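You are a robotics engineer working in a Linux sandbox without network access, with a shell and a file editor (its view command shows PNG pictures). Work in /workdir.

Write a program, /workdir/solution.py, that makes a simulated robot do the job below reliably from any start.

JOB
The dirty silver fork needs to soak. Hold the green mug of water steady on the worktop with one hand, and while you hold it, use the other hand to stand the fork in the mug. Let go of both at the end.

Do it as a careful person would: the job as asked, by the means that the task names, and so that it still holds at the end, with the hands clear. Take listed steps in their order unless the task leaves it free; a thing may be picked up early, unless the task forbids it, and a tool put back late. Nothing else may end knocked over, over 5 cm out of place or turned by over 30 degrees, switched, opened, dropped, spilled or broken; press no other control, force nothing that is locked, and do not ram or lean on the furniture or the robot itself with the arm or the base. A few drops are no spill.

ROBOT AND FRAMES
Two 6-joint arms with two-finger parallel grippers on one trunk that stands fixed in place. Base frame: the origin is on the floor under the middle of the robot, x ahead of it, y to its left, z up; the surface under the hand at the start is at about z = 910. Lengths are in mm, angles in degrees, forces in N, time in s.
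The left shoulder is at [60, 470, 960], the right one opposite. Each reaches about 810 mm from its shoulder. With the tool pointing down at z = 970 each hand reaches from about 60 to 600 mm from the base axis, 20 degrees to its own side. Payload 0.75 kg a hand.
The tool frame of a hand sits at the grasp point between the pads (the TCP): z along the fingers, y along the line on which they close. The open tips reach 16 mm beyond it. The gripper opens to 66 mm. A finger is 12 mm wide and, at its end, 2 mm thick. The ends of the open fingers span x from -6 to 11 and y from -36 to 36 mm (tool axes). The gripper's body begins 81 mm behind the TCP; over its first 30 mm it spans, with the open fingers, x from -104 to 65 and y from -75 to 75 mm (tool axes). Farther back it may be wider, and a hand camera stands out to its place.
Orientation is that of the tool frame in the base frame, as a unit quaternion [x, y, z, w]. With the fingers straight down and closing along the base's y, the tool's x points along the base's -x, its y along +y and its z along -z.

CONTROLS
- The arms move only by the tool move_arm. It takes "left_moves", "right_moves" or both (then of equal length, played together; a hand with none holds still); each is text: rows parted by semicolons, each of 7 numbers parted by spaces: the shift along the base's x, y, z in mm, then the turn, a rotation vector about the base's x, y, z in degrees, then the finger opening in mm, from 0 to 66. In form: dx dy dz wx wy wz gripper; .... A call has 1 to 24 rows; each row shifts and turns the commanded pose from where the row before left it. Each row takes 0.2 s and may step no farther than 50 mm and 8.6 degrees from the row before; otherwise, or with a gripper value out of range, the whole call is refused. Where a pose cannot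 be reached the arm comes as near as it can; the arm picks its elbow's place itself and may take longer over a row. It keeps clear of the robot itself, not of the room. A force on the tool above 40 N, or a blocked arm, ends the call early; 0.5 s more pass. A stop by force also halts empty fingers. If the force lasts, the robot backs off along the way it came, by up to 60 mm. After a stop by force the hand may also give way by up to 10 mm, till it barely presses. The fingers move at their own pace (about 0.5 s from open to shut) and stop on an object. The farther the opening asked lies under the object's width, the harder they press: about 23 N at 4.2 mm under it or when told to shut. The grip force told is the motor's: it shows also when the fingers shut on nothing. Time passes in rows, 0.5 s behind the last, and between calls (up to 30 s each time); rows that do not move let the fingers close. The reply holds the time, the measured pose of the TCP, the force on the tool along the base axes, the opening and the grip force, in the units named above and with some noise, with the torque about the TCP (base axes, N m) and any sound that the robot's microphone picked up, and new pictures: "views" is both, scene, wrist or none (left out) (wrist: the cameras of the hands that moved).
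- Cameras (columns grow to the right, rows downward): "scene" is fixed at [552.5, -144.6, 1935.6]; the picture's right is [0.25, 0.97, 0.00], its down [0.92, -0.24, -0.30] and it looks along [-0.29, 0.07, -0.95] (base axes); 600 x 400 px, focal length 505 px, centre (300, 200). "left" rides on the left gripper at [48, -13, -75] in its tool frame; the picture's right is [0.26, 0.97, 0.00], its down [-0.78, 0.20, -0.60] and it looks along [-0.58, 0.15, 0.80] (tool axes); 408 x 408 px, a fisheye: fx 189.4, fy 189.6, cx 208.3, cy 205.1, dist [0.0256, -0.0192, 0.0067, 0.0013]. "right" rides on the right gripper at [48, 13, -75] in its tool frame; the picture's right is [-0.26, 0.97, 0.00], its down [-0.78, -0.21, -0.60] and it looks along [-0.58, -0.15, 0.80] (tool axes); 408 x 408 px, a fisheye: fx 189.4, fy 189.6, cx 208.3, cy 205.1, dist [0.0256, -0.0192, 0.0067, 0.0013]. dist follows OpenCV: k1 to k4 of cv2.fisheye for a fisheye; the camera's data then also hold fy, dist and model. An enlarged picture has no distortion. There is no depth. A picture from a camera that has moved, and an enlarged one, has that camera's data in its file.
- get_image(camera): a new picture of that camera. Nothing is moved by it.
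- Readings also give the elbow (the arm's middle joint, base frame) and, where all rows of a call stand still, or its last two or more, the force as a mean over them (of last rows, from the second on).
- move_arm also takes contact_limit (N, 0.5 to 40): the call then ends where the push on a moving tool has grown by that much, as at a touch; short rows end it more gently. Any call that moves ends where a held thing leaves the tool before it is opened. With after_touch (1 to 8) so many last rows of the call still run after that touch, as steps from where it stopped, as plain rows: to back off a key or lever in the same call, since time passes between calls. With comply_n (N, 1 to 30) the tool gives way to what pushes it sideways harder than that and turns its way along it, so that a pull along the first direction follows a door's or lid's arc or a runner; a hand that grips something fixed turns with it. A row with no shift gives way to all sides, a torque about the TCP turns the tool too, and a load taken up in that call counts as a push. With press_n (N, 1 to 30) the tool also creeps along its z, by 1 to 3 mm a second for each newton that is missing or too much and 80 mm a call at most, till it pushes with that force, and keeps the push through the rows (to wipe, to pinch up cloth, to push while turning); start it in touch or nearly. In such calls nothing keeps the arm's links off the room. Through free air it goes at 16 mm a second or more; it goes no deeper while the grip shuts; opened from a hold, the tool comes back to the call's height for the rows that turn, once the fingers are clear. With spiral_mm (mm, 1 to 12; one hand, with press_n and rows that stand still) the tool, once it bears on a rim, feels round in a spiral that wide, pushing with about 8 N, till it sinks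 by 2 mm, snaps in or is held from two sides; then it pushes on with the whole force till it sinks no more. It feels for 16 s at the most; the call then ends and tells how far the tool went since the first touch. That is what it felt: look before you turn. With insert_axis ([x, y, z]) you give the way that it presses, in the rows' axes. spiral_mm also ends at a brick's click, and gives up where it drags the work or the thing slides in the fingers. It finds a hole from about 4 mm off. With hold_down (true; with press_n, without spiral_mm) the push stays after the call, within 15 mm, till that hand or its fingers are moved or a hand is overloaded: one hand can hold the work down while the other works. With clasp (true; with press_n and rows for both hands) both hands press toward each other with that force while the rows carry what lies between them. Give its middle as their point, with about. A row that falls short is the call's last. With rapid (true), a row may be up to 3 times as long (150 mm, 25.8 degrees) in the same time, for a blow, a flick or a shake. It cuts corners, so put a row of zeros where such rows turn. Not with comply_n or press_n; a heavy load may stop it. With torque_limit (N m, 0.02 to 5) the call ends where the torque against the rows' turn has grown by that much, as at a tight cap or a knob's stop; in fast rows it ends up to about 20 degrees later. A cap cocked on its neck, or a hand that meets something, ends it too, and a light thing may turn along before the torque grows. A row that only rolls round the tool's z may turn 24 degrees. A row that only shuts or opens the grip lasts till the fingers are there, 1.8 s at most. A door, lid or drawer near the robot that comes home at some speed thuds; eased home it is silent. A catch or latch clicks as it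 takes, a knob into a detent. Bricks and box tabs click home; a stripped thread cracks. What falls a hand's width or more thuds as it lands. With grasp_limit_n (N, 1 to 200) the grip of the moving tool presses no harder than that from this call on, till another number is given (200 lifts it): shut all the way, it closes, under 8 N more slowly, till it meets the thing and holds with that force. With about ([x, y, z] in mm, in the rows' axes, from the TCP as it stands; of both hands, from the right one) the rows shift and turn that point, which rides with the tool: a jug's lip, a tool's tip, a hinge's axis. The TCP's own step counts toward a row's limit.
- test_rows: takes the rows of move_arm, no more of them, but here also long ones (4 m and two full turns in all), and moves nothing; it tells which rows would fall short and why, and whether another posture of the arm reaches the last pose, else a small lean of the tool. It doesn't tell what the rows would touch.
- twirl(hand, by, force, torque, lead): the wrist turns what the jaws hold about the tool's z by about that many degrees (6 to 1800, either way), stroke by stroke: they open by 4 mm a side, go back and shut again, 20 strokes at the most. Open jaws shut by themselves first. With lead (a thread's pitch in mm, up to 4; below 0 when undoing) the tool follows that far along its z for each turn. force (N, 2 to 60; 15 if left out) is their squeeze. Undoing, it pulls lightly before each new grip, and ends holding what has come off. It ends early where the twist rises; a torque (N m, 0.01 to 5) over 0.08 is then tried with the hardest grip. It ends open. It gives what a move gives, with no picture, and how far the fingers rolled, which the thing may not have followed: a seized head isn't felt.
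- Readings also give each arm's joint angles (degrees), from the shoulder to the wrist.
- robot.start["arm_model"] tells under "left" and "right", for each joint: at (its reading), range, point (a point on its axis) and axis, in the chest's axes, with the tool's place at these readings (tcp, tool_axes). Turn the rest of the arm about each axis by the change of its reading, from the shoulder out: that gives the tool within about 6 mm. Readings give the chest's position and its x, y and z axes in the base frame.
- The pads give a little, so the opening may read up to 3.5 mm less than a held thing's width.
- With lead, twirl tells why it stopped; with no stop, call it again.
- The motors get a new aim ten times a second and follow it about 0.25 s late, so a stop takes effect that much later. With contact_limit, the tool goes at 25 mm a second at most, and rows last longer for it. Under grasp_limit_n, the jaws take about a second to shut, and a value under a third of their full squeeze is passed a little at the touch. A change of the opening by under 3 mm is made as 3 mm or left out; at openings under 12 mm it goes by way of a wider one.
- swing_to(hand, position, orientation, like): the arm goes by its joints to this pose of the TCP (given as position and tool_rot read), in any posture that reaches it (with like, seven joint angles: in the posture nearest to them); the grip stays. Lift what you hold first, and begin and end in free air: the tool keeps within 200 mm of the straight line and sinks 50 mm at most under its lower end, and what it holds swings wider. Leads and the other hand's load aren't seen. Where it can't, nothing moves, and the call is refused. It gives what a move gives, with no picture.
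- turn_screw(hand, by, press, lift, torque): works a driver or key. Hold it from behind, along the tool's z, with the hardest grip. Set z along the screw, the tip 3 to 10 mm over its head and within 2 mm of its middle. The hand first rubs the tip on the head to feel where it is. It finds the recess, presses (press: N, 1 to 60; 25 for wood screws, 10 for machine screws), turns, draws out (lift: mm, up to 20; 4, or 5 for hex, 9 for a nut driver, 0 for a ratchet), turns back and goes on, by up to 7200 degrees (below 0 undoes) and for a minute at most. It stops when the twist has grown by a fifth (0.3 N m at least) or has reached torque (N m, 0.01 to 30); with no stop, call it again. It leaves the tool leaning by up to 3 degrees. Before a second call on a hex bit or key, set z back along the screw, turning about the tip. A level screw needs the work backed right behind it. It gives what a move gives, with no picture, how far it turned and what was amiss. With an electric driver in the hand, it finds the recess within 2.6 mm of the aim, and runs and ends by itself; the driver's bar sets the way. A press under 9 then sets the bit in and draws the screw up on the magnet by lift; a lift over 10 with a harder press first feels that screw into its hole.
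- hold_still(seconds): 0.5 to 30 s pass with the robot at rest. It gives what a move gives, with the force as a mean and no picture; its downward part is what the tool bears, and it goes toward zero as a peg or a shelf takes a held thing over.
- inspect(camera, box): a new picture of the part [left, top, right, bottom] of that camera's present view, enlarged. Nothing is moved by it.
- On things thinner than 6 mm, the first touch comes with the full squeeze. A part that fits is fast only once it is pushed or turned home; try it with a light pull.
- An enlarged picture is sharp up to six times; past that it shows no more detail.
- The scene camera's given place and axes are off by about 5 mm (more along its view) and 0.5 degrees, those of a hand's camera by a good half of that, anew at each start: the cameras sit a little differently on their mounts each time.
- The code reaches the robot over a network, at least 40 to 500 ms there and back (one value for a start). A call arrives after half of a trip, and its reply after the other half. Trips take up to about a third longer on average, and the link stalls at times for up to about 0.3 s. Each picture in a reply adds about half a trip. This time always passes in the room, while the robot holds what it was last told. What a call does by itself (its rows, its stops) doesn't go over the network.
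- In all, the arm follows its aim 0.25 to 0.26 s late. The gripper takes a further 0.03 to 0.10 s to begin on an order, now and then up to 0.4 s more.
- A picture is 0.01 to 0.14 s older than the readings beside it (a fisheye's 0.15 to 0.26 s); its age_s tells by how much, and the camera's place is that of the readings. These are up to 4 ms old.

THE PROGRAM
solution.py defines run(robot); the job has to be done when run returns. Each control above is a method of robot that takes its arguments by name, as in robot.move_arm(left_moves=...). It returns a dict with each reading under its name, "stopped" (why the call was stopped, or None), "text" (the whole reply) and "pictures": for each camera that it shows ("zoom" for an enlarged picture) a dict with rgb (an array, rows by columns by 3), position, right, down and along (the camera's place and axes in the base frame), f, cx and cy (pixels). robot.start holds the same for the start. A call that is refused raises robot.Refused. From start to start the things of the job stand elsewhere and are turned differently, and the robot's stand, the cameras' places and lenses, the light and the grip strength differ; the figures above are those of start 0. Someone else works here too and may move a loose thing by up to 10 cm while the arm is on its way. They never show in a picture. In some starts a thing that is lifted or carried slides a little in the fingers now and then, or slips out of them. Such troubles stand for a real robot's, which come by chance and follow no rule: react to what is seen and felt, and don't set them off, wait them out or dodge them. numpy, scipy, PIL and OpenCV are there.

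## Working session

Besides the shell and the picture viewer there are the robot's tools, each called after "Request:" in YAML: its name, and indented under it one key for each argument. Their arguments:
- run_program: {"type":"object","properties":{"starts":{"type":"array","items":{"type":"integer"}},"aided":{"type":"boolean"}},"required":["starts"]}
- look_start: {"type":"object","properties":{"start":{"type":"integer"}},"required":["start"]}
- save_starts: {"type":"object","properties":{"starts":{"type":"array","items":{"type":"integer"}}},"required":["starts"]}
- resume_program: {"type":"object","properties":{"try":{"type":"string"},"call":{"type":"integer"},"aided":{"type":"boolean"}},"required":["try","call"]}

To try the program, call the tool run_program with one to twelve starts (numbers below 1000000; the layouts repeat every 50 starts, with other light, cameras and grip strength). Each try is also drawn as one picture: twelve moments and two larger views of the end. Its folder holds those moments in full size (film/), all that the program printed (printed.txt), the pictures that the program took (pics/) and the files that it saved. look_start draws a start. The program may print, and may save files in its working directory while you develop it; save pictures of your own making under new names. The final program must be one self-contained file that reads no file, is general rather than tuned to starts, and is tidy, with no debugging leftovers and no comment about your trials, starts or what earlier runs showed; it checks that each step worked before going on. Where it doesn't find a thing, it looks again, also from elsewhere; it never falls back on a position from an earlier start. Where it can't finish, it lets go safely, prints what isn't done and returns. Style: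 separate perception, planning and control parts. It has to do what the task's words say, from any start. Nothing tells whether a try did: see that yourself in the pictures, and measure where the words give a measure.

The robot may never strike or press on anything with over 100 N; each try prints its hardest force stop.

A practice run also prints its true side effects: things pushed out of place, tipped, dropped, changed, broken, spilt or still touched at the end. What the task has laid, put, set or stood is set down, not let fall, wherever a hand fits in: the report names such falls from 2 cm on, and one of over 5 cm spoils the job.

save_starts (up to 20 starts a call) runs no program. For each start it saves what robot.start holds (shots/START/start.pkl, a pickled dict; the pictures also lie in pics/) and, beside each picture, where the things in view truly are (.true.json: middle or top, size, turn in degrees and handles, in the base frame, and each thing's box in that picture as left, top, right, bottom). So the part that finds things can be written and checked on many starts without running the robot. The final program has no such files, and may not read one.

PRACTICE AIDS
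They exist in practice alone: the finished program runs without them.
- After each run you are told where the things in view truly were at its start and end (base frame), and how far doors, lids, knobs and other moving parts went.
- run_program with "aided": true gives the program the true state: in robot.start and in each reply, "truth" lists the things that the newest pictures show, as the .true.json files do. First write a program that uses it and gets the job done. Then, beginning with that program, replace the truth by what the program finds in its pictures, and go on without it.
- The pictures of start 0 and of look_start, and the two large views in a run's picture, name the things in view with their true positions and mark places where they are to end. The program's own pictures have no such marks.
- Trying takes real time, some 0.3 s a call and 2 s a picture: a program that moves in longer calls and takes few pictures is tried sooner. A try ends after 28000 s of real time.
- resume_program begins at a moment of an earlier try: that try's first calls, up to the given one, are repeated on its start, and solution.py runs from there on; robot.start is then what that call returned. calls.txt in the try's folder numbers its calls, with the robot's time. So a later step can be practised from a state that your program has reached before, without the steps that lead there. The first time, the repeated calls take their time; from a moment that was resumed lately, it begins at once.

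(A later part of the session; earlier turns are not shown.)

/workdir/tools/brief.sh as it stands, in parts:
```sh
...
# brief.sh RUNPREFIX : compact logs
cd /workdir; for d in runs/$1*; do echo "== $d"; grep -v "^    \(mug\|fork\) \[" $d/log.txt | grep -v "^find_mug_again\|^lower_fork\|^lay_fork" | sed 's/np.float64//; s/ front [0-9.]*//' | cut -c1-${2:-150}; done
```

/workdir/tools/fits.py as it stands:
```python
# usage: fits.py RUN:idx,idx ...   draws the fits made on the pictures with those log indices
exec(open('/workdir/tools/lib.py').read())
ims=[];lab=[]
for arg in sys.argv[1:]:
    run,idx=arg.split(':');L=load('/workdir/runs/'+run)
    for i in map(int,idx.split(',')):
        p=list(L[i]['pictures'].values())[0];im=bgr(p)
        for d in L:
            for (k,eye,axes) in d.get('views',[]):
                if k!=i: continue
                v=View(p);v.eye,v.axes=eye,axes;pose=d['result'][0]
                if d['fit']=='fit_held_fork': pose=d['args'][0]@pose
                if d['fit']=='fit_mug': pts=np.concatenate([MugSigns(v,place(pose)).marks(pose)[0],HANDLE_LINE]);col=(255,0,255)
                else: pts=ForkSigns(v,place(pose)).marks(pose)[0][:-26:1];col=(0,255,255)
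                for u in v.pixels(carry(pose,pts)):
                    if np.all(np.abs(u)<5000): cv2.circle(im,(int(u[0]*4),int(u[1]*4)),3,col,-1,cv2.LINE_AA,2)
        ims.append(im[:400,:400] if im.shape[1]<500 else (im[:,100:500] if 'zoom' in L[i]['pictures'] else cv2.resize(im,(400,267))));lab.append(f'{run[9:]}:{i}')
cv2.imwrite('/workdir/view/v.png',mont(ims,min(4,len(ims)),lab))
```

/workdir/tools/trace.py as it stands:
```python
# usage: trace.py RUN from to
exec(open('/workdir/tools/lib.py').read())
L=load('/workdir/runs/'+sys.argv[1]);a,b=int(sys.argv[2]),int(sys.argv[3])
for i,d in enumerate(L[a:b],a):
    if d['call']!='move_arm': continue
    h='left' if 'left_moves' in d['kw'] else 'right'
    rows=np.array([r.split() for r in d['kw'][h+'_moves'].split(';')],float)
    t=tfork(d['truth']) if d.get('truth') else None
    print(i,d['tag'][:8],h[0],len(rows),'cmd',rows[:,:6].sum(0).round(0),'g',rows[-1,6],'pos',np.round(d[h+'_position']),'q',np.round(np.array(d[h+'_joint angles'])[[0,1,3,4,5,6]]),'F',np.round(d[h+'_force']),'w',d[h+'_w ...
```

Request:
run_program:
  starts: [28,29,30,31,33,34,35,36,37,38,39,25]
  aided: true

```text
start 28: the program ran to its end; ended at 149 s after 81 calls; force stops 0; side effects: none; picture: runs/023_start28/film.png
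truly, at the start (base frame, mm): dirty mug middle [594.0, -45.0, 957.0], turned -89.0 degrees; dirty fork middle [450.0, -212.0, 921.0], turned 66.0 degrees; mug coffee top [594.0, -27.0, 917.0], turned -89.0 degrees; sink stopper middle [385.0, 621.0, 918.0], turned -105.0 degrees; dirty mug middle [640.0, 362.0, 963.0], turned -90.0 degrees; round trivet middle [638.0, 376.0, 913.0], turned -90.0 degrees
truly, at the end (base frame, mm): dirty mug middle [596.0, -44.0, 957.0], turned -89.0 degrees; dirty fork middle [576.0, -6.0, 996.0], turned -47.0 degrees; mug coffee top [596.0, -27.0, 917.0], turned -89.0 degrees; dirty spoon middle [450.0, -450.0, 919.0], turned -90.0 degrees; sink stopper middle [385.0, 621.0, 918.0], turned -105.0 degrees; dirty mug middle [640.0, 362.0, 963.0], turned -90.0 degrees
truly, parts that move: dishwasher start button slides from 0 (shut) to 2 (open) mm: -0 at the start, -0 to -0 on the way, -0 at the end; top drawer slides from 0 (shut) to 475 (open) mm: 0 at the start, 0 to 0 on the way, 0 at the end; second drawer slides from 0 (shut) to 475 (open) mm: 0 at the start, 0 to 0 on the way, 0 at the end; dishwasher program dial turns from 0 (shut) to 240 (open) degrees: 0 at the start, 0 to 0 on the way, 0 at the end; dishwasher power button slides from 0 (shut) to 2 (open) mm: -0 at the start, -0 to -0 on the way, -0 at the end; disposer button slides from 0 (shut) to 6 (open) mm: -0 at the start, -0 to -0 on the way, -0 at the end
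Done: the fork stands in the mug, and both hands are clear.

start 29: the program ran to its end; ended at 346 s after 209 calls; force stops 0; side effects: none; picture: runs/023_start29/film.png
truly, at the start (base frame, mm): dirty mug middle [476.0, 69.0, 957.0], turned -97.0 degrees; dirty fork middle [529.0, -152.0, 921.0], turned 81.0 degrees; mug coffee top [478.0, 87.0, 917.0], turned -97.0 degrees; dirty mug middle [540.0, 212.0, 963.0], turned -90.0 degrees; round trivet middle [538.0, 226.0, 913.0], turned -90.0 degrees; dishwasher program dial middle [240.0, 29.0, 777.0], turned to 0.0 degrees (shut 0.0, open 240.0); dirty spoon middle [350.0, -397.0, 919.0], turned -90.0 degrees; sink stopper middle [285.0, 471.0, 918.0], turned -105.0 degrees
truly, at the end (base frame, mm): dirty mug middle [476.0, 69.0, 957.0], turned -97.0 degrees; dirty fork middle [296.0, 152.0, 919.0], turned 101.0 degrees; mug coffee top [478.0, 87.0, 917.0], turned -97.0 degrees; sink stopper middle [285.0, 471.0, 918.0], turned -105.0 degrees; dirty spoon middle [350.0, -397.0, 919.0], turned -90.0 degrees; dirty mug middle [540.0, 212.0, 963.0], turned -90.0 degrees; round trivet middle [538.0, 226.0, 913.0], turned -90.0 degrees; tap spout middle [716.0, 649.0, 1225.0], turned to 50.0 degrees (shut -50.0, open 50.0)
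truly, parts that move: dishwasher program dial turns from 0 (shut) to 240 (open) degrees: 0 at the start, 0 to 0 on the way, 0 at the end; tap spout turns from -50 (shut) to 50 (open) degrees: 50 at the start, 50 to 50 on the way, 50 at the end; disposer button slides from 0 (shut) to 6 (open) mm: -0 at the start, -0 to -0 on the way, -0 at the end; dishwasher power button slides from 0 (shut) to 2 (open) mm: -0 at the start, -0 to -0 on the way, -0 at the end; dishwasher start button slides from 0 (shut) to 2 (open) mm: -0 at the start, -0 to -0 on the way, -0 at the end
Not done: the fork isn't known to stand in the mug, as the fork isn't where it was.

start 30: the program ran to its end; ended at 304 s after 147 calls; force stops 0; side effects: none; picture: runs/023_start30/film.png
truly, at the start (base frame, mm): dirty mug middle [486.0, 89.0, 957.0], turned 48.0 degrees; dirty fork middle [502.0, -124.0, 921.0], turned -105.0 degrees; mug coffee top [474.0, 76.0, 917.0], turned 48.0 degrees; dirty spoon middle [350.0, -280.0, 919.0], turned -90.0 degrees; dirty mug middle [540.0, 312.0, 963.0], turned -90.0 degrees; round trivet middle [538.0, 326.0, 913.0], turned -90.0 degrees
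truly, at the end (base frame, mm): dirty mug middle [488.0, 92.0, 957.0], turned 46.0 degrees; dirty fork middle [498.0, 66.0, 998.0], turned 150.0 degrees; mug coffee top [475.0, 79.0, 917.0], turned 46.0 degrees; dirty spoon middle [350.0, -280.0, 919.0], turned -90.0 degrees; sink stopper middle [285.0, 571.0, 918.0], turned -105.0 degrees; dirty mug middle [540.0, 312.0, 963.0], turned -90.0 degrees; round trivet middle [538.0, 326.0, 913.0], turned -90.0 degrees; carrot end middle [573.0, -609.0, 924.0], turned -90.0 degrees; cereal bowl middle [585.0, -625.0, 944.0], turned -90.0 degrees; dirty dinner plate middle [625.0, -405.0, 922.0], turned -90.0 degrees; carrot end middle [571.0, -640.0, 924.0], turned -90.0 degrees
truly, parts that move: disposer button slides from 0 (shut) to 6 (open) mm: -0 at the start, -0 to -0 on the way, -0 at the end; second drawer slides from 0 (shut) to 475 (open) mm: 0 at the start, 0 to 0 on the way, 0 at the end
Done: the fork stands in the mug, and both hands are clear.

start 31: the program ran to its end; ended at 311 s after 151 calls; force stops 0; side effects: none; picture: runs/023_start31/film.png
truly, at the start (base frame, mm): dirty mug middle [500.0, 129.0, 957.0], turned 102.0 degrees; dirty fork middle [503.0, -164.0, 921.0], turned 64.0 degrees; mug coffee top [504.0, 112.0, 917.0], turned 102.0 degrees; dishwasher program dial middle [290.0, 129.0, 777.0], turned to 0.0 degrees (shut 0.0, open 240.0); dirty mug middle [590.0, 312.0, 963.0], turned -90.0 degrees; dirty spoon middle [356.0, -400.0, 919.0], turned -90.0 degrees; round trivet middle [588.0, 326.0, 913.0], turned -90.0 degrees
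truly, at the end (base frame, mm): dirty mug middle [499.0, 129.0, 957.0], turned 103.0 degrees; dirty fork middle [485.0, 90.0, 996.0], turned 48.0 degrees; mug coffee top [503.0, 112.0, 917.0], turned 103.0 degrees; dirty spoon middle [356.0, -400.0, 919.0], turned -90.0 degrees; sink stopper middle [335.0, 571.0, 918.0], turned -105.0 degrees; dirty mug middle [590.0, 312.0, 963.0], turned -90.0 degrees; round trivet middle [588.0, 326.0, 913.0], turned -90.0 degrees
truly, parts that move: dishwasher program dial turns from 0 (shut) to 240 (open) degrees: 0 at the start, 0 to 0 on the way, 0 at the end; top drawer slides from 0 (shut) to 475 (open) mm: 0 at the start, 0 to 0 on the way, 0 at the end; second drawer slides from 0 (shut) to 475 (open) mm: 0 at the start, 0 to 0 on the way, 0 at the end; disposer button slides from 0 (shut) to 6 (open) mm: -0 at the start, -0 to -0 on the way, -0 at the end
Done: the fork stands in the mug, and both hands are clear.

start 33: the program ran to its end; ended at 106 s after 58 calls; force stops 0; side effects: none; picture: runs/023_start33/film.png
truly, at the start (base frame, mm): dirty mug middle [512.0, 96.0, 957.0], turned 124.0 degrees; dirty fork middle [474.0, -105.0, 921.0], turned -31.0 degrees; mug coffee top [522.0, 81.0, 917.0], turned 124.0 degrees; dirty spoon middle [350.0, -389.0, 919.0], turned -90.0 degrees; dishwasher program dial middle [240.0, 229.0, 777.0], turned to 0.0 degrees (shut 0.0, open 240.0)
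truly, at the end (base frame, mm): dirty mug middle [512.0, 95.0, 957.0], turned 125.0 degrees; dirty fork middle [510.0, 53.0, 997.0], turned 59.0 degrees; mug coffee top [523.0, 80.0, 917.0], turned 125.0 degrees; dirty spoon middle [350.0, -389.0, 919.0], turned -90.0 degrees; dirty mug middle [540.0, 412.0, 963.0], turned -90.0 degrees; round trivet middle [538.0, 426.0, 913.0], turned -90.0 degrees; sink stopper middle [285.0, 671.0, 918.0], turned -105.0 degrees; cereal bowl middle [585.0, -525.0, 944.0], turned -90.0 degrees; carrot end middle [573.0, -509.0, 924.0], turned -90.0 degrees; carrot end middle [571.0, -540.0, 924.0], turned -90.0 degrees; cucumber end middle [601.0, -525.0, 924.0], turned -90.0 degrees; dirty tumbler middle [540.0, -665.0, 956.0], turned -90.0 degrees
truly, parts that move: dishwasher program dial turns from 0 (shut) to 240 (open) degrees: 0 at the start, 0 to 0 on the way, 0 at the end; disposer button slides from 0 (shut) to 6 (open) mm: -0 at the start, -0 to -0 on the way, -0 at the end
Done: the fork stands in the mug, and both hands are clear.

start 34: the program ran to its end; ended at 153 s after 88 calls; force stops 0; side effects: none; picture: runs/023_start34/film.png
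truly, at the start (base frame, mm): dirty mug middle [314.0, 86.0, 957.0], turned 63.0 degrees; dirty fork middle [472.0, -68.0, 921.0], turned 164.0 degrees; mug coffee top [306.0, 70.0, 917.0], turned 63.0 degrees; dirty mug middle [540.0, 312.0, 963.0], turned -90.0 degrees; round trivet middle [538.0, 326.0, 913.0], turned -90.0 degrees; dishwasher program dial middle [240.0, 129.0, 777.0], turned to 0.0 degrees (shut 0.0, open 240.0); dirty spoon middle [296.0, -400.0, 919.0], turned -90.0 degrees
truly, at the end (base frame, mm): dirty mug middle [314.0, 86.0, 957.0], turned 63.0 degrees; dirty fork middle [321.0, 46.0, 996.0], turned 121.0 degrees; mug coffee top [306.0, 70.0, 917.0], turned 63.0 degrees; dirty spoon middle [296.0, -400.0, 919.0], turned -90.0 degrees; sink stopper middle [285.0, 571.0, 918.0], turned -105.0 degrees; dirty mug middle [540.0, 312.0, 963.0], turned -90.0 degrees; round trivet middle [538.0, 326.0, 913.0], turned -90.0 degrees; carrot end middle [573.0, -609.0, 924.0], turned -90.0 degrees; cereal bowl middle [585.0, -625.0, 944.0], turned -90.0 degrees; dirty dinner plate middle [625.0, -405.0, 922.0], turned -90.0 degrees
truly, parts that move: dishwasher program dial turns from 0 (shut) to 240 (open) degrees: 0 at the start, 0 to 0 on the way, 0 at the end; disposer button slides from 0 (shut) to 6 (open) mm: -0 at the start, -0 to -0 on the way, -0 at the end
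Done: the fork stands in the mug, and both hands are clear.

start 35: the program ran to its end; ended at 195 s after 99 calls; force stops 0; side effects: none; picture: runs/023_start35/film.png
truly, at the start (base frame, mm): dirty mug middle [489.0, 110.0, 957.0], turned 133.0 degrees; dirty fork middle [508.0, -130.0, 921.0], turned 162.0 degrees; mug coffee top [501.0, 97.0, 917.0], turned 133.0 degrees; dirty spoon middle [450.0, -300.0, 919.0], turned -90.0 degrees; dishwasher program dial middle [340.0, 129.0, 777.0], turned to 0.0 degrees (shut 0.0, open 240.0)
truly, at the end (base frame, mm): dirty mug middle [489.0, 108.0, 957.0], turned 134.0 degrees; dirty fork middle [477.0, 81.0, 996.0], turned 30.0 degrees; mug coffee top [502.0, 96.0, 917.0], turned 134.0 degrees; sink stopper middle [385.0, 571.0, 918.0], turned -105.0 degrees; dirty spoon middle [450.0, -300.0, 919.0], turned -90.0 degrees; dirty mug middle [640.0, 312.0, 963.0], turned -90.0 degrees
truly, parts that move: dishwasher program dial turns from 0 (shut) to 240 (open) degrees: 0 at the start, 0 to 0 on the way, 0 at the end; dishwasher start button slides from 0 (shut) to 2 (open) mm: -0 at the start, -0 to -0 on the way, -0 at the end; dishwasher power button slides from 0 (shut) to 2 (open) mm: -0 at the start, -0 to -0 on the way, -0 at the end; top drawer slides from 0 (shut) to 475 (open) mm: 0 at the start, 0 to 0 on the way, 0 at the end; second drawer slides from 0 (shut) to 475 (open) mm: 0 at the start, 0 to 0 on the way, 0 at the end; disposer button slides from 0 (shut) to 6 (open) mm: -0 at the start, -0 to -0 on the way, -0 at the end
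Done: the fork stands in the mug, and both hands are clear.

start 36: the program ran to its end; ended at 167 s after 78 calls; force stops 0; side effects: none; picture: runs/023_start36/film.png
truly, at the start (base frame, mm): dirty mug middle [427.0, 299.0, 957.0], turned 58.0 degrees; dirty fork middle [579.0, -37.0, 921.0], turned 60.0 degrees; mug coffee top [417.0, 284.0, 917.0], turned 58.0 degrees; dirty spoon middle [400.0, -237.0, 919.0], turned -90.0 degrees; dirty mug middle [590.0, 362.0, 963.0], turned -90.0 degrees; round trivet middle [588.0, 376.0, 913.0], turned -90.0 degrees; dishwasher program dial middle [290.0, 179.0, 777.0], turned to 0.0 degrees (shut 0.0, open 240.0); carrot end middle [623.0, -559.0, 924.0], turned -90.0 degrees; cereal bowl middle [635.0, -575.0, 944.0], turned -90.0 degrees; sink stopper middle [335.0, 621.0, 918.0], turned -105.0 degrees; top drawer middle [512.0, -462.0, 779.0], slid to 0.0 (shut 0.0, open 475.0); cucumber end middle [651.0, -575.0, 924.0], turned -90.0 degrees; dirty tumbler middle [590.0, -715.0, 956.0], turned -90.0 degrees
truly, at the end (base frame, mm): dirty mug middle [431.0, 294.0, 957.0], turned 48.0 degrees; dirty fork middle [409.0, 254.0, 997.0], turned 73.0 degrees; mug coffee top [419.0, 280.0, 917.0], turned 48.0 degrees; dirty spoon middle [400.0, -237.0, 919.0], turned -90.0 degrees; sink stopper middle [335.0, 621.0, 918.0], turned -105.0 degrees; dirty mug middle [590.0, 362.0, 963.0], turned -90.0 degrees; round trivet middle [588.0, 376.0, 913.0], turned -90.0 degrees
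truly, parts that move: dishwasher program dial turns from 0 (shut) to 240 (open) degrees: 0 at the start, 0 to 0 on the way, 0 at the end; top drawer slides from 0 (shut) to 475 (open) mm: 0 at the start, 0 to 0 on the way, 0 at the end; disposer button slides from 0 (shut) to 6 (open) mm: -0 at the start, -0 to -0 on the way, -0 at the end
Done: the fork stands in the mug, and both hands are clear.

start 37: the program ran to its end; ended at 175 s after 88 calls; force stops 0; side effects: none; picture: runs/023_start37/film.png
truly, at the start (base frame, mm): dirty mug middle [485.0, 162.0, 957.0], turned 151.0 degrees; dirty fork middle [551.0, -83.0, 921.0], turned -120.0 degrees; mug coffee top [501.0, 153.0, 917.0], turned 151.0 degrees; dirty spoon middle [450.0, -267.0, 919.0], turned -90.0 degrees; dishwasher program dial middle [340.0, 179.0, 777.0], turned to 0.0 degrees (shut 0.0, open 240.0); dishwasher power button middle [349.0, 237.0, 771.0], slid to -0.0 (shut 0.0, open 2.0); dirty mug middle [640.0, 362.0, 963.0], turned -90.0 degrees
truly, at the end (base frame, mm): dirty mug middle [484.0, 165.0, 957.0], turned 148.0 degrees; dirty fork middle [483.0, 132.0, 996.0], turned 57.0 degrees; mug coffee top [499.0, 156.0, 917.0], turned 148.0 degrees; dirty spoon middle [450.0, -267.0, 919.0], turned -90.0 degrees; sink stopper middle [385.0, 621.0, 918.0], turned -105.0 degrees; dirty mug middle [640.0, 362.0, 963.0], turned -90.0 degrees
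truly, parts that move: dishwasher program dial turns from 0 (shut) to 240 (open) degrees: 0 at the start, 0 to 0 on the way, 0 at the end; dishwasher power button slides from 0 (shut) to 2 (open) mm: -0 at the start, -0 to -0 on the way, -0 at the end; dishwasher start button slides from 0 (shut) to 2 (open) mm: -0 at the start, -0 to -0 on the way, -0 at the end; top drawer slides from 0 (shut) to 475 (open) mm: 0 at the start, 0 to 0 on the way, 0 at the end; second drawer slides from 0 (shut) to 475 (open) mm: 0 at the start, 0 to 0 on the way, 0 at the end; disposer button slides from 0 (shut) to 6 (open) mm: -0 at the start, -0 to -0 on the way, -0 at the end
Done: the fork stands in the mug, and both hands are clear.

start 38: the program ran to its end; ended at 110 s after 57 calls; force stops 0; side effects: none; picture: runs/023_start38/film.png
truly, at the start (base frame, mm): dirty mug middle [328.0, 271.0, 957.0], turned 160.0 degrees; dirty fork middle [462.0, 37.0, 921.0], turned 15.0 degrees; mug coffee top [345.0, 265.0, 917.0], turned 160.0 degrees; dirty spoon middle [350.0, -217.0, 919.0], turned -90.0 degrees; dirty mug middle [540.0, 362.0, 963.0], turned -90.0 degrees; sink stopper middle [285.0, 621.0, 918.0], turned -105.0 degrees; round trivet middle [538.0, 376.0, 913.0], turned -90.0 degrees; cereal bowl middle [585.0, -575.0, 944.0], turned -90.0 degrees; carrot end middle [571.0, -590.0, 924.0], turned -90.0 degrees; cucumber end middle [601.0, -575.0, 924.0], turned -90.0 degrees; dirty tumbler middle [540.0, -715.0, 956.0], turned -90.0 degrees; top drawer middle [462.0, -462.0, 779.0], slid to 0.0 (shut 0.0, open 475.0); dirty dinner plate middle [625.0, -355.0, 922.0], turned -90.0 degrees
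truly, at the end (base frame, mm): dirty mug middle [329.0, 272.0, 957.0], turned 159.0 degrees; dirty fork middle [340.0, 238.0, 996.0], turned 79.0 degrees; mug coffee top [345.0, 266.0, 917.0], turned 159.0 degrees; dirty mug middle [540.0, 362.0, 963.0], turned -90.0 degrees; sink stopper middle [285.0, 621.0, 918.0], turned -105.0 degrees; dirty spoon middle [350.0, -217.0, 919.0], turned -90.0 degrees; round trivet middle [538.0, 376.0, 913.0], turned -90.0 degrees; cereal bowl middle [585.0, -575.0, 944.0], turned -90.0 degrees; carrot end middle [573.0, -559.0, 924.0], turned -90.0 degrees; carrot end middle [571.0, -590.0, 924.0], turned -90.0 degrees; cucumber end middle [601.0, -575.0, 924.0], turned -90.0 degrees
truly, parts that move: top drawer slides from 0 (shut) to 475 (open) mm: 0 at the start, 0 to 0 on the way, 0 at the end; disposer button slides from 0 (shut) to 6 (open) mm: -0 at the start, -0 to -0 on the way, -0 at the end
Done: the fork stands in the mug, and both hands are clear.

start 39: the program ran to its end; ended at 156 s after 85 calls; force stops 0; side effects: none; picture: runs/023_start39/film.png
truly, at the start (base frame, mm): dirty mug middle [389.0, 104.0, 957.0], turned -172.0 degrees; dirty fork middle [416.0, -34.0, 921.0], turned 1.0 degrees; mug coffee top [407.0, 106.0, 917.0], turned -172.0 degrees; dishwasher program dial middle [240.0, 179.0, 777.0], turned to 0.0 degrees (shut 0.0, open 240.0); dirty spoon middle [386.0, -350.0, 919.0], turned -90.0 degrees; dirty mug middle [540.0, 362.0, 963.0], turned -90.0 degrees; round trivet middle [538.0, 376.0, 913.0], turned -90.0 degrees
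truly, at the end (base frame, mm): dirty mug middle [386.0, 105.0, 957.0], turned -172.0 degrees; dirty fork middle [402.0, 79.0, 996.0], turned 87.0 degrees; mug coffee top [404.0, 107.0, 917.0], turned -172.0 degrees; dirty spoon middle [386.0, -350.0, 919.0], turned -90.0 degrees; dirty mug middle [540.0, 362.0, 963.0], turned -90.0 degrees; round trivet middle [538.0, 376.0, 913.0], turned -90.0 degrees; carrot end middle [573.0, -559.0, 924.0], turned -90.0 degrees; cereal bowl middle [585.0, -575.0, 944.0], turned -90.0 degrees; carrot end middle [571.0, -590.0, 924.0], turned -90.0 degrees; cucumber end middle [601.0, -575.0, 924.0], turned -90.0 degrees
truly, parts that move: dishwasher program dial turns from 0 (shut) to 240 (open) degrees: 0 at the start, 0 to 0 on the way, 0 at the end; disposer button slides from 0 (shut) to 6 (open) mm: -0 at the start, -0 to -0 on the way, -0 at the end
Done: the fork stands in the mug, and both hands are clear.

start 25: the program ran to its end; ended at 155 s after 84 calls; force stops 0; side effects: none; picture: runs/023_start25/film.png
truly, at the start (base frame, mm): dirty mug middle [472.0, 110.0, 957.0], turned 2.0 degrees; dirty fork middle [375.0, -15.0, 921.0], turned -147.0 degrees; mug coffee top [454.0, 109.0, 917.0], turned 2.0 degrees; dirty spoon middle [317.0, -300.0, 919.0], turned -90.0 degrees; dirty mug middle [540.0, 412.0, 963.0], turned -90.0 degrees; round trivet middle [538.0, 426.0, 913.0], turned -90.0 degrees
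truly, at the end (base frame, mm): dirty mug middle [466.0, 97.0, 957.0], turned -9.0 degrees; dirty fork middle [430.0, 79.0, 996.0], turned 51.0 degrees; mug coffee top [448.0, 100.0, 917.0], turned -9.0 degrees; dirty spoon middle [317.0, -300.0, 919.0], turned -90.0 degrees; dirty mug middle [540.0, 412.0, 963.0], turned -90.0 degrees; round trivet middle [538.0, 426.0, 913.0], turned -90.0 degrees; sink stopper middle [285.0, 671.0, 918.0], turned -105.0 degrees; cereal bowl middle [585.0, -525.0, 944.0], turned -90.0 degrees; carrot end middle [573.0, -509.0, 924.0], turned -90.0 degrees; carrot end middle [571.0, -540.0, 924.0], turned -90.0 degrees; cucumber end middle [601.0, -525.0, 924.0], turned -90.0 degrees; dirty tumbler middle [540.0, -665.0, 956.0], turned -90.0 degrees
truly, parts that move: top drawer slides from 0 (shut) to 475 (open) mm: 0 at the start, 0 to 0 on the way, 0 at the end; second drawer slides from 0 (shut) to 475 (open) mm: 0 at the start, 0 to 0 on the way, 0 at the end; disposer button slides from 0 (shut) to 6 (open) mm: -0 at the start, -0 to -0 on the way, -0 at the end
Done: the fork stands in the mug, and both hands are clear.
```

```bash
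cd /workdir; sed 's/np.float64//g' runs/023_start29/log.txt | cut -c1-170 | head -100
```

```text
    mug [6] [16, 39, 0, 0, 0, -97] 0.66 1.24  
    fork [8] [0, 2, 0, 0, 0, 1] 0.75 0.55  
    mug [3] [0, 0, 0, 0, 0, 0] 0.37 1.3  
    mug [4] [11, -2, 0, 0, 0, 0] 0.43 0.18  
    mug [5] [-30, -56, 0, 0, 0, 5] 0.16 0.24  
survey fork(526 -153 910 y80) mug(475 86 910 y-97) front 232.0 | F 529 -152 921 y81 t0 z910 M 478 87 y-97
pick 3.2 right ['lay', 0.0, 60.0, -18.0, 0.0, 0.8, 2.2]
    fork [15] [-2, 1, -15, -3, 0, 4] 0.61 0.12  
    fork [18] [-12, 11, 0, 0, 0, 3] 0.19 -0.0  
!! take_fork the fork isn't where it was | F 526 -69 921 y81 t0 z910 M 478 87 y-97
    mug [26] [16, 39, 0, 0, 0, -97] 0.66 1.24  
    fork [28] [0, 1, 0, 0, 0, 2] 0.76 0.56  
    mug [23] [0, 0, 0, 0, 0, 0] 0.37 1.27  
    mug [24] [11, -2, 0, 0, 0, 0] 0.44 0.25  
    mug [25] [-29, -56, 0, 0, 0, 5] 0.16 0.11  
survey fork(522 -69 910 y81) mug(475 86 910 y-97) front 232.0 | F 526 -69 921 y81 t0 z910 M 478 87 y-97
pick 3.0 right ['lay', 0.0, 60.0, -18.0, 0.0, 0.8, 2.1]
    fork [35] [0, -1, -16, -3, 0, 4] 0.6 0.13  
    fork [38] [1, 11, -2, 0, 0, -1] 0.55 0.1  
    touch True moved [-2. -0. -0. -0.  1.  0.] above limit 36 w 32.2
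    held_fork [50] [11, 2, 0, -3, 1, 1] 0.4 0.01  
take_fork w 5.9 | F 515 -64 964 y83 t1 z952 M 478 87 y-97
!! stop right 52 stopped in row 6 (right hand): the held thing left the tool; the commanded pose is now the q [ 39.  23.  65.  11.  50. -55.]
!! lay_fork the fork slipped out of the fingers | F 525 -89 921 y87 t0 z910 M 478 87 y-97
    mug [58] [16, 39, 0, 0, 0, -97] 0.66 1.23  
    fork [60] [2, 1, 0, 0, 0, 3] 0.72 0.53  
    mug [55] [1, 0, 0, 0, 0, 0] 0.37 1.28  
    mug [56] [11, -2, 0, 0, 0, 1] 0.43 0.21  
    mug [57] [-30, -55, 0, 0, 0, 5] 0.16 0.15  
survey fork(522 -89 910 y86) mug(475 86 910 y-97) front 232.0 | F 525 -89 921 y87 t0 z910 M 478 87 y-97
pick 3.1 right ['lay', 0.0, 60.0, -18.0, 180.0, 0.8, 2.1]
    fork [68] [1, -3, -19, -3, -2, 3] 0.74 0.24  
    fork [71] [-1, 4, 7, -2, 0, 0] 0.69 0.51  
    touch True moved [ 2.  2. -3.  0. -0. -0.] above limit 28 w 34.2
    held_fork [78] [2, 0, -2, 2, 1, 1] 0.69 0.46  
take_fork w 5.8 | F 521 -90 957 y89 t2 z945 M 478 87 y-97
    touch True moved [  0.   1. -24.   0.  -0.   0.] above limit 19 w 1.8
lay_fork | F 296 152 919 y101 t99 z900 M 478 87 y-97
    mug [94] [16, 39, 0, 0, 0, -97] 0.66 1.24  
    fork [96] [6, 4, 0, 0, 0, -8] 0.34 0.05  
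    fork [98] [-6, 14, 0, 0, 0, 4] 0.26 -0.0  
    fork [100] [5, -9, 0, 0, 0, 2] 0.33 -0.0  
    fork [102] [9, -8, 0, 0, 0, -9] 0.24 -0.0  
    fork [109] [-5, 7, 0, 0, 0, -5] 0.34 0.07  
    fork [111] [10, -12, 0, 0, 0, 4] 0.14 -0.0  
    fork [113] [21, -1, 0, 0, 0, -3] 0.2 -0.0  
    fork [120] [2, 6, 0, 0, 0, -9] 0.33 0.06  
    fork [122] [2, 3, 0, 0, 0, 0] 0.4 0.12  
    mug [117] [1, 1, 0, 0, 0, 0] 0.37 1.29  
    mug [118] [9, 6, 0, 0, 0, -1] 0.44 0.16  
    mug [119] [-55, -51, 0, 0, 0, -1] 0.4 0.56  
survey fork(304 159 910 y100) mug(475 86 910 y-97) front 232.0 | F 296 152 919 y101 t99 z900 M 478 87 y-97
pick 2.4 left [-46.0, 75.0, 180.0, 0.0, 'H', 165.0, 180.0, 16.0, 50.0, 0.0, 0.0]
    fork [130] [-9, -11, -6, 0, -1, -1] 0.43 0.08  
    fork [133] [3, -2, -5, 0, 0, 0] 0.49 0.06  
!! take_fork the fork isn't where it was | F 296 152 919 y101 t99 z900 M 478 87 y-97
    mug [142] [16, 39, 0, 0, 0, -97] 0.66 1.24  
    fork [144] [4, 5, 0, 0, 0, -9] 0.33 0.07  
    fork [146] [22, 23, 0, 0, 0, 2] 0.22 -0.0  
    fork [148] [-3, 9, 0, 0, 0, 5] 0.26 -0.0  
    fork [150] [21, -7, 0, 0, 0, 11] 0.27 0.0  
    fork [157] [-5, 7, 0, 0, 0, -5] 0.33 0.07  
    fork [159] [9, -11, 0, 0, 0, 7] 0.16 0.0  
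    fork [161] [29, -3, 0, 0, 0, 14] 0.32 0.0  
    fork [168] [6, 3, 0, 0, 0, -9] 0.33 0.07  
    fork [170] [0, 3, 0, 0, 0, 0] 0.41 0.11  
    mug [165] [0, 1, 0, 0, 0, 0] 0.37 1.31  
    mug [166] [10, 5, 0, 0, 0, -2] 0.44 0.16  
    mug [167] [-55, -51, 0, 0, 0, -1] 0.4 0.61  
survey fork(305 159 910 y100) mug(475 86 910 y-97) front 232.0 | F 296 152 919 y101 t99 z900 M 478 87 y-97
pick 2.6 left [-46.0, 75.0, 180.0, -5.0, 'H', 165.0, 180.0, 16.0, 50.0, 0.0, 0.0]
    fork [178] [-9, -11, -6, -2, -1, -1] 0.43 0.06  
!! take_fork the fork isn't where it was | F 296 152 919 y101 t99 z900 M 478 87 y-97
    mug [185] [16, 39, 0, 0, 0, -97] 0.66 1.2  
    fork [187] [6, 3, 0, 0, 0, -9] 0.33 0.06  
    fork [189] [25, -28, 0, 0, 0, 3] 0.26 -0.0  
    fork [196] [-5, 6, 0, 0, 0, -5] 0.34 0.07  
    fork [198] [12, -14, 0, 0, 0, 3] 0.16 -0.0  
    fork [200] [30, -2, 0, 0, 0, 10] 0.32 0.0  
    fork [202] [32, 9, 0, 0, 0, -12] 0.36 0.0  
    fork [209] [-5, 7, 0, 0, 0, -5] 0.34 0.06  
    fork [211] [-1, -4, 0, 0, 0, 0] 0.16 -0.0  
    fork [213] [10, 3, 0, 0, 0, 4] 0.41 0.12  
    mug [206] [0, 1, 0, 0, 0, 0] 0.37 1.29  
    mug [207] [9, 6, 0, 0, 0, 0] 0.44 0.14  
    mug [208] [-55, -51, 0, 0, 0, -1] 0.4 0.6  
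survey fork(304 160 910 y100) mug(475 86 910 y-97) front 232.0 | F 296 152 919 y101 t99 z900 M 478 87 y-97
pick 2.6 left [-46.0, 75.0, 180.0, -5.0, 'H', 165.0, 180.0, 16.0, 50.0, 0.0, 0.0]
    fork [221] [-7, -13, -8, 1, 1, -1] 0.43 0.05  
!! take_fork the fork isn't where it was | F 296 152 919 y101 t99 z900 M 478 87 y-97
    mug [228] [16, 39, 0, 0, 0, -97] 0.66 1.23  
    fork [230] [7, 3, 0, 0, 0, -9] 0.33 0.07  
    fork [232] [10, 18, 0, 0, 0, 6] 0.31 0.0  
    fork [234] [-5, -6, 0, 0, 0, -1] 0.41 0.0  
    fork [236] [9, -7, 0, 0, 0, -9] 0.23 0.0  
    fork [243] [-5, 7, 0, 0, 0, -5] 0.34 0.07  
    fork [245] [8, -10, 0, 0, 0, 3] 0.15 -0.0  
    fork [247] [27, -3, 0, 0, 0, 10] 0.33 0.0  
    fork [254] [7, 7, 0, 0, 0, -5] 0.34 0.06  
    fork [256] [-1, 1, 0, 0, 0, 1] 0.41 0.12  
```

View /workdir/runs/023_start29/film.png

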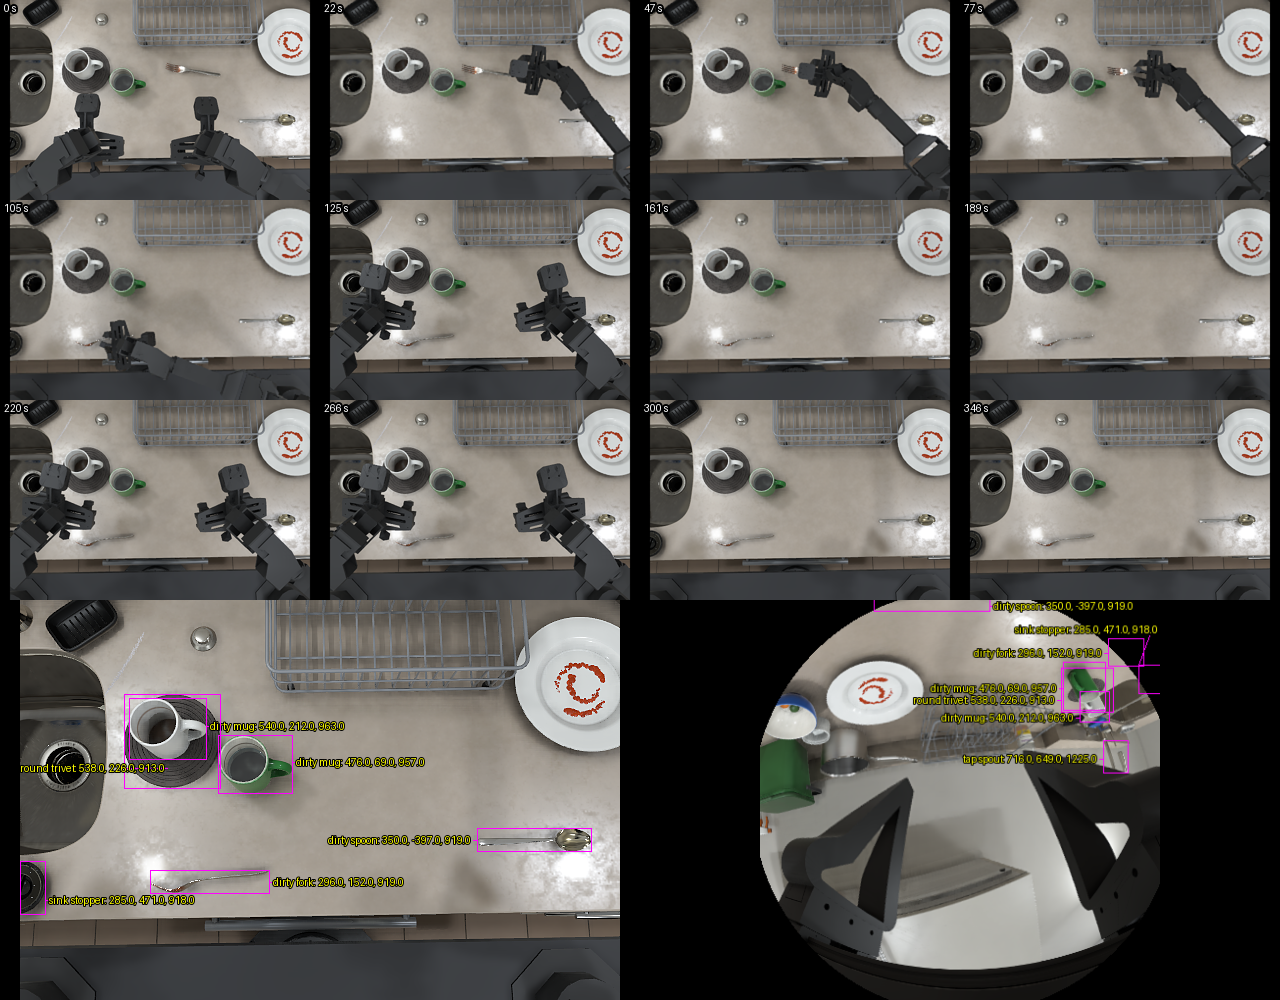

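```bash
cd /workdir && python3 tools/trace.py 023_start29 36 92 | cut -c1-190; python3 tools/fits.py 023_start29:38,50,71,78,96,122,130,133
```

```text
37 take_for r 8 cmd [ 23.  30. -49.  -3.  -0.   4.] g 34.0 pos [517. -77. 932.] q [ 38.  32.  74.  13.  43. -61.] F [-13. -11.   0.] w 33.9  
40 take_for r 6 cmd [  4.  13. -11.   1.  -1.  -1.] g 34.0 pos [523. -67. 924.] q [ 38.  34.  72.  12.  42. -58.] F [-16. -15.   4.] w 34.1  
41 take_for r 4 cmd [ -6.  -0. -10.  -0.   1.  -0.] g 34.0 pos [524. -66. 924.] q [ 38.  34.  72.  12.  41. -58.] F [ 9.  3. 16.] w 33.8  
42 take_for r 4 cmd [-4. -0. -5. -1.  1.  0.] g 34.0 pos [523. -66. 924.] q [ 38.  34.  72.  12.  41. -57.] F [10.  1. 15.] w 33.1  
43 take_for r 4 cmd [-4.  1. -5. -0.  1.  1.] g 34.0 pos [523. -66. 924.] q [ 38.  34.  72.  12.  41. -58.] F [18.  6. 17.] w 32.3  
44 take_for r 4 cmd [-4.  1. -5. -1.  1.  0.] g 34.0 pos [522. -67. 924.] q [ 38.  34.  72.  12.  42. -58.] F [ 3. -6.  8.] w 31.8  
45 take_for r 8 cmd [0. 0. 0. 0. 0. 0.] g 34.0 pos [521. -67. 924.] q [ 38.  34.  72.  12.  42. -58.] F [ 5. -3.  9.] w 31.8  P
46 take_for r 8 cmd [0. 0. 0. 0. 0. 0.] g 34.0 pos [520. -67. 924.] q [ 38.  34.  72.  12.  43. -58.] F [-0. -7.  8.] w 32.2  P
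47 take_for r 4 cmd [0. 0. 0. 0. 0. 0.] g 0.0 pos [513. -64. 920.] q [ 39.  34.  72.  12.  44. -58.] F [-1. -5.  6.] w 5.8  P
48 take_for r 9 cmd [-0. -2. 70.  1. -3.  0.] g 0.0 pos [504. -64. 950.] q [ 40.  32.  69.  10.  51. -56.] F [ 3.  1. -8.] w 5.9  
49 take_for r 4 cmd [ 9.  2.  3.  1. -0. -1.] g 0.0 pos [511. -62. 962.] q [ 39.  32.  67.  11.  51. -56.] F [-6. -5. -5.] w 5.9  
52 lay_fork r 24 cmd [-230.  173.  -17.    1.    2.   -4.] g 0.0 pos [ 510.  -63. 1077.] q [ 39.  23.  65.  11.  50. -55.] F [-6. -6. -6.] w 0.0 stopped in row 6 (right hand): the held thing
53 survey r 21 cmd [-194. -375.  162.   22.   16.  -53.] g 66.0 pos [ 319. -439. 1250.] q [-14. -35.  95.  27.  83. -34.] F [ 8.  1. 10.] w 65.9  
54 survey r 3 cmd [  1.  -1. -10.   0.   0.   0.] g 66.0 pos [ 319. -440. 1238.] q [-14. -36.  98.  28.  83. -36.] F [ 6. -1. 11.] w 65.9  
66 take_for r 24 cmd [ 184.  314. -255.   63.   70.  -80.] g 66.0 pos [ 497. -130.  980.] q [ 33.  21.  84.  19.  47. 111.] F [-13.  -9.  -1.] w 65.9  
67 take_for r 1 cmd [0. 0. 0. 0. 0. 0.] g 66.0 pos [ 498. -129.  979.] q [ 33.  21.  83.  19.  47. 111.] F [-13. -10.  -2.] w 65.9  
70 take_for r 8 cmd [ 22.  32. -50.  -2.  -3.   3.] g 34.0 pos [519. -98. 929.] q [ 35.  30.  78.  18.  42. 108.] F [-14. -11.   0.] w 33.9  
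73 take_for r 6 cmd [-2.  5. -4. -3.  0.  0.] g 34.0 pos [518. -93. 925.] q [ 36.  31.  76.  15.  43. 111.] F [-16. -11.  -1.] w 33.9  
74 take_for r 8 cmd [0. 0. 0. 0. 0. 0.] g 34.0 pos [520. -91. 922.] q [ 36.  32.  76.  14.  42. 112.] F [-6. -6.  8.] w 34.2  P
75 take_for r 8 cmd [0. 0. 0. 0. 0. 0.] g 34.0 pos [520. -91. 922.] q [ 36.  32.  76.  14.  42. 112.] F [-5. -5.  8.] w 34.2  P
76 take_for r 4 cmd [0. 0. 0. 0. 0. 0.] g 0.0 pos [520. -90. 919.] q [ 36.  32.  76.  14.  41. 111.] F [1. 1. 8.] w 5.8  P
77 take_for r 9 cmd [-3. -1. 68.  1. -2.  0.] g 0.0 pos [515. -92. 954.] q [ 36.  30.  73.  13.  48. 113.] F [ 0.  0. -9.] w 5.8  
80 lay_fork r 24 cmd [-230.  232.   18.    4.    3.   11.] g 0.0 pos [ 289.  140. 1002.] q [ 69.  38.  51.   2.  54. 144.] F [1. 3. 6.] w 5.8  
81 lay_fork r 3 cmd [ -0.  -0. -32.  -3.   1.   0.] g 0.0 pos [287. 138. 966.] q [ 69.  40.  53.   1.  53. 144.] F [ -3. -10.   1.] w 5.8  
82 lay_fork r 3 cmd [-0.  6.  9.  2. -0.  0.] g 0.0 pos [288. 144. 973.] q [ 69.  41.  51.   2.  54. 144.] F [-10. -25.  -5.] w 5.8  
83 lay_fork r 6 cmd [ -1.  -2. -31.  -1.   0.   0.] g 0.0 pos [286. 143. 946.] q [ 69.  41.  55.   2.  49. 144.] F [2. 4. 6.] w 5.8  
84 lay_fork r 8 cmd [0. 0. 0. 0. 0. 0.] g 0.0 pos [286. 143. 924.] q [ 69.  42.  58.   2.  45. 144.] F [2. 4. 7.] w 5.8  P
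85 lay_fork r 8 cmd [0. 0. 0. 0. 0. 0.] g 0.0 pos [287. 144. 922.] q [ 69.  42.  59.   2.  44. 144.] F [2. 4. 8.] w 1.8  P
86 lay_fork r 8 cmd [0. 0. 0. 0. 0. 0.] g 0.0 pos [287. 144. 922.] q [ 69.  42.  59.   2.  44. 144.] F [0. 1. 6.] w 1.8  P
87 lay_fork r 3 cmd [0. 0. 0. 0. 0. 0.] g 34.0 pos [286. 144. 921.] q [ 69.  42.  59.   2.  44. 144.] F [1. 2. 4.] w 33.8  
88 lay_fork r 9 cmd [ 2. -2. 90.  3. -2.  0.] g 34.0 pos [287. 143. 978.] q [ 69.  40.  52.   2.  53. 143.] F [-1. -1. -8.] w 33.8  
89 survey r 24 cmd [ 116. -504.  214.  -36.  -57.   51.] g 66.0 pos [ 412. -360. 1221.] q [  6. -16.  85.  22.  77.   8.] F [12.  2.  8.] w 65.8  
90 survey r 8 cmd [-87. -76.  13. -20. -17.  17.] g 66.0 pos [ 320. -439. 1238.] q [-14. -35.  96.  28.  84. -35.] F [8. 1. 8.] w 65.8  
```

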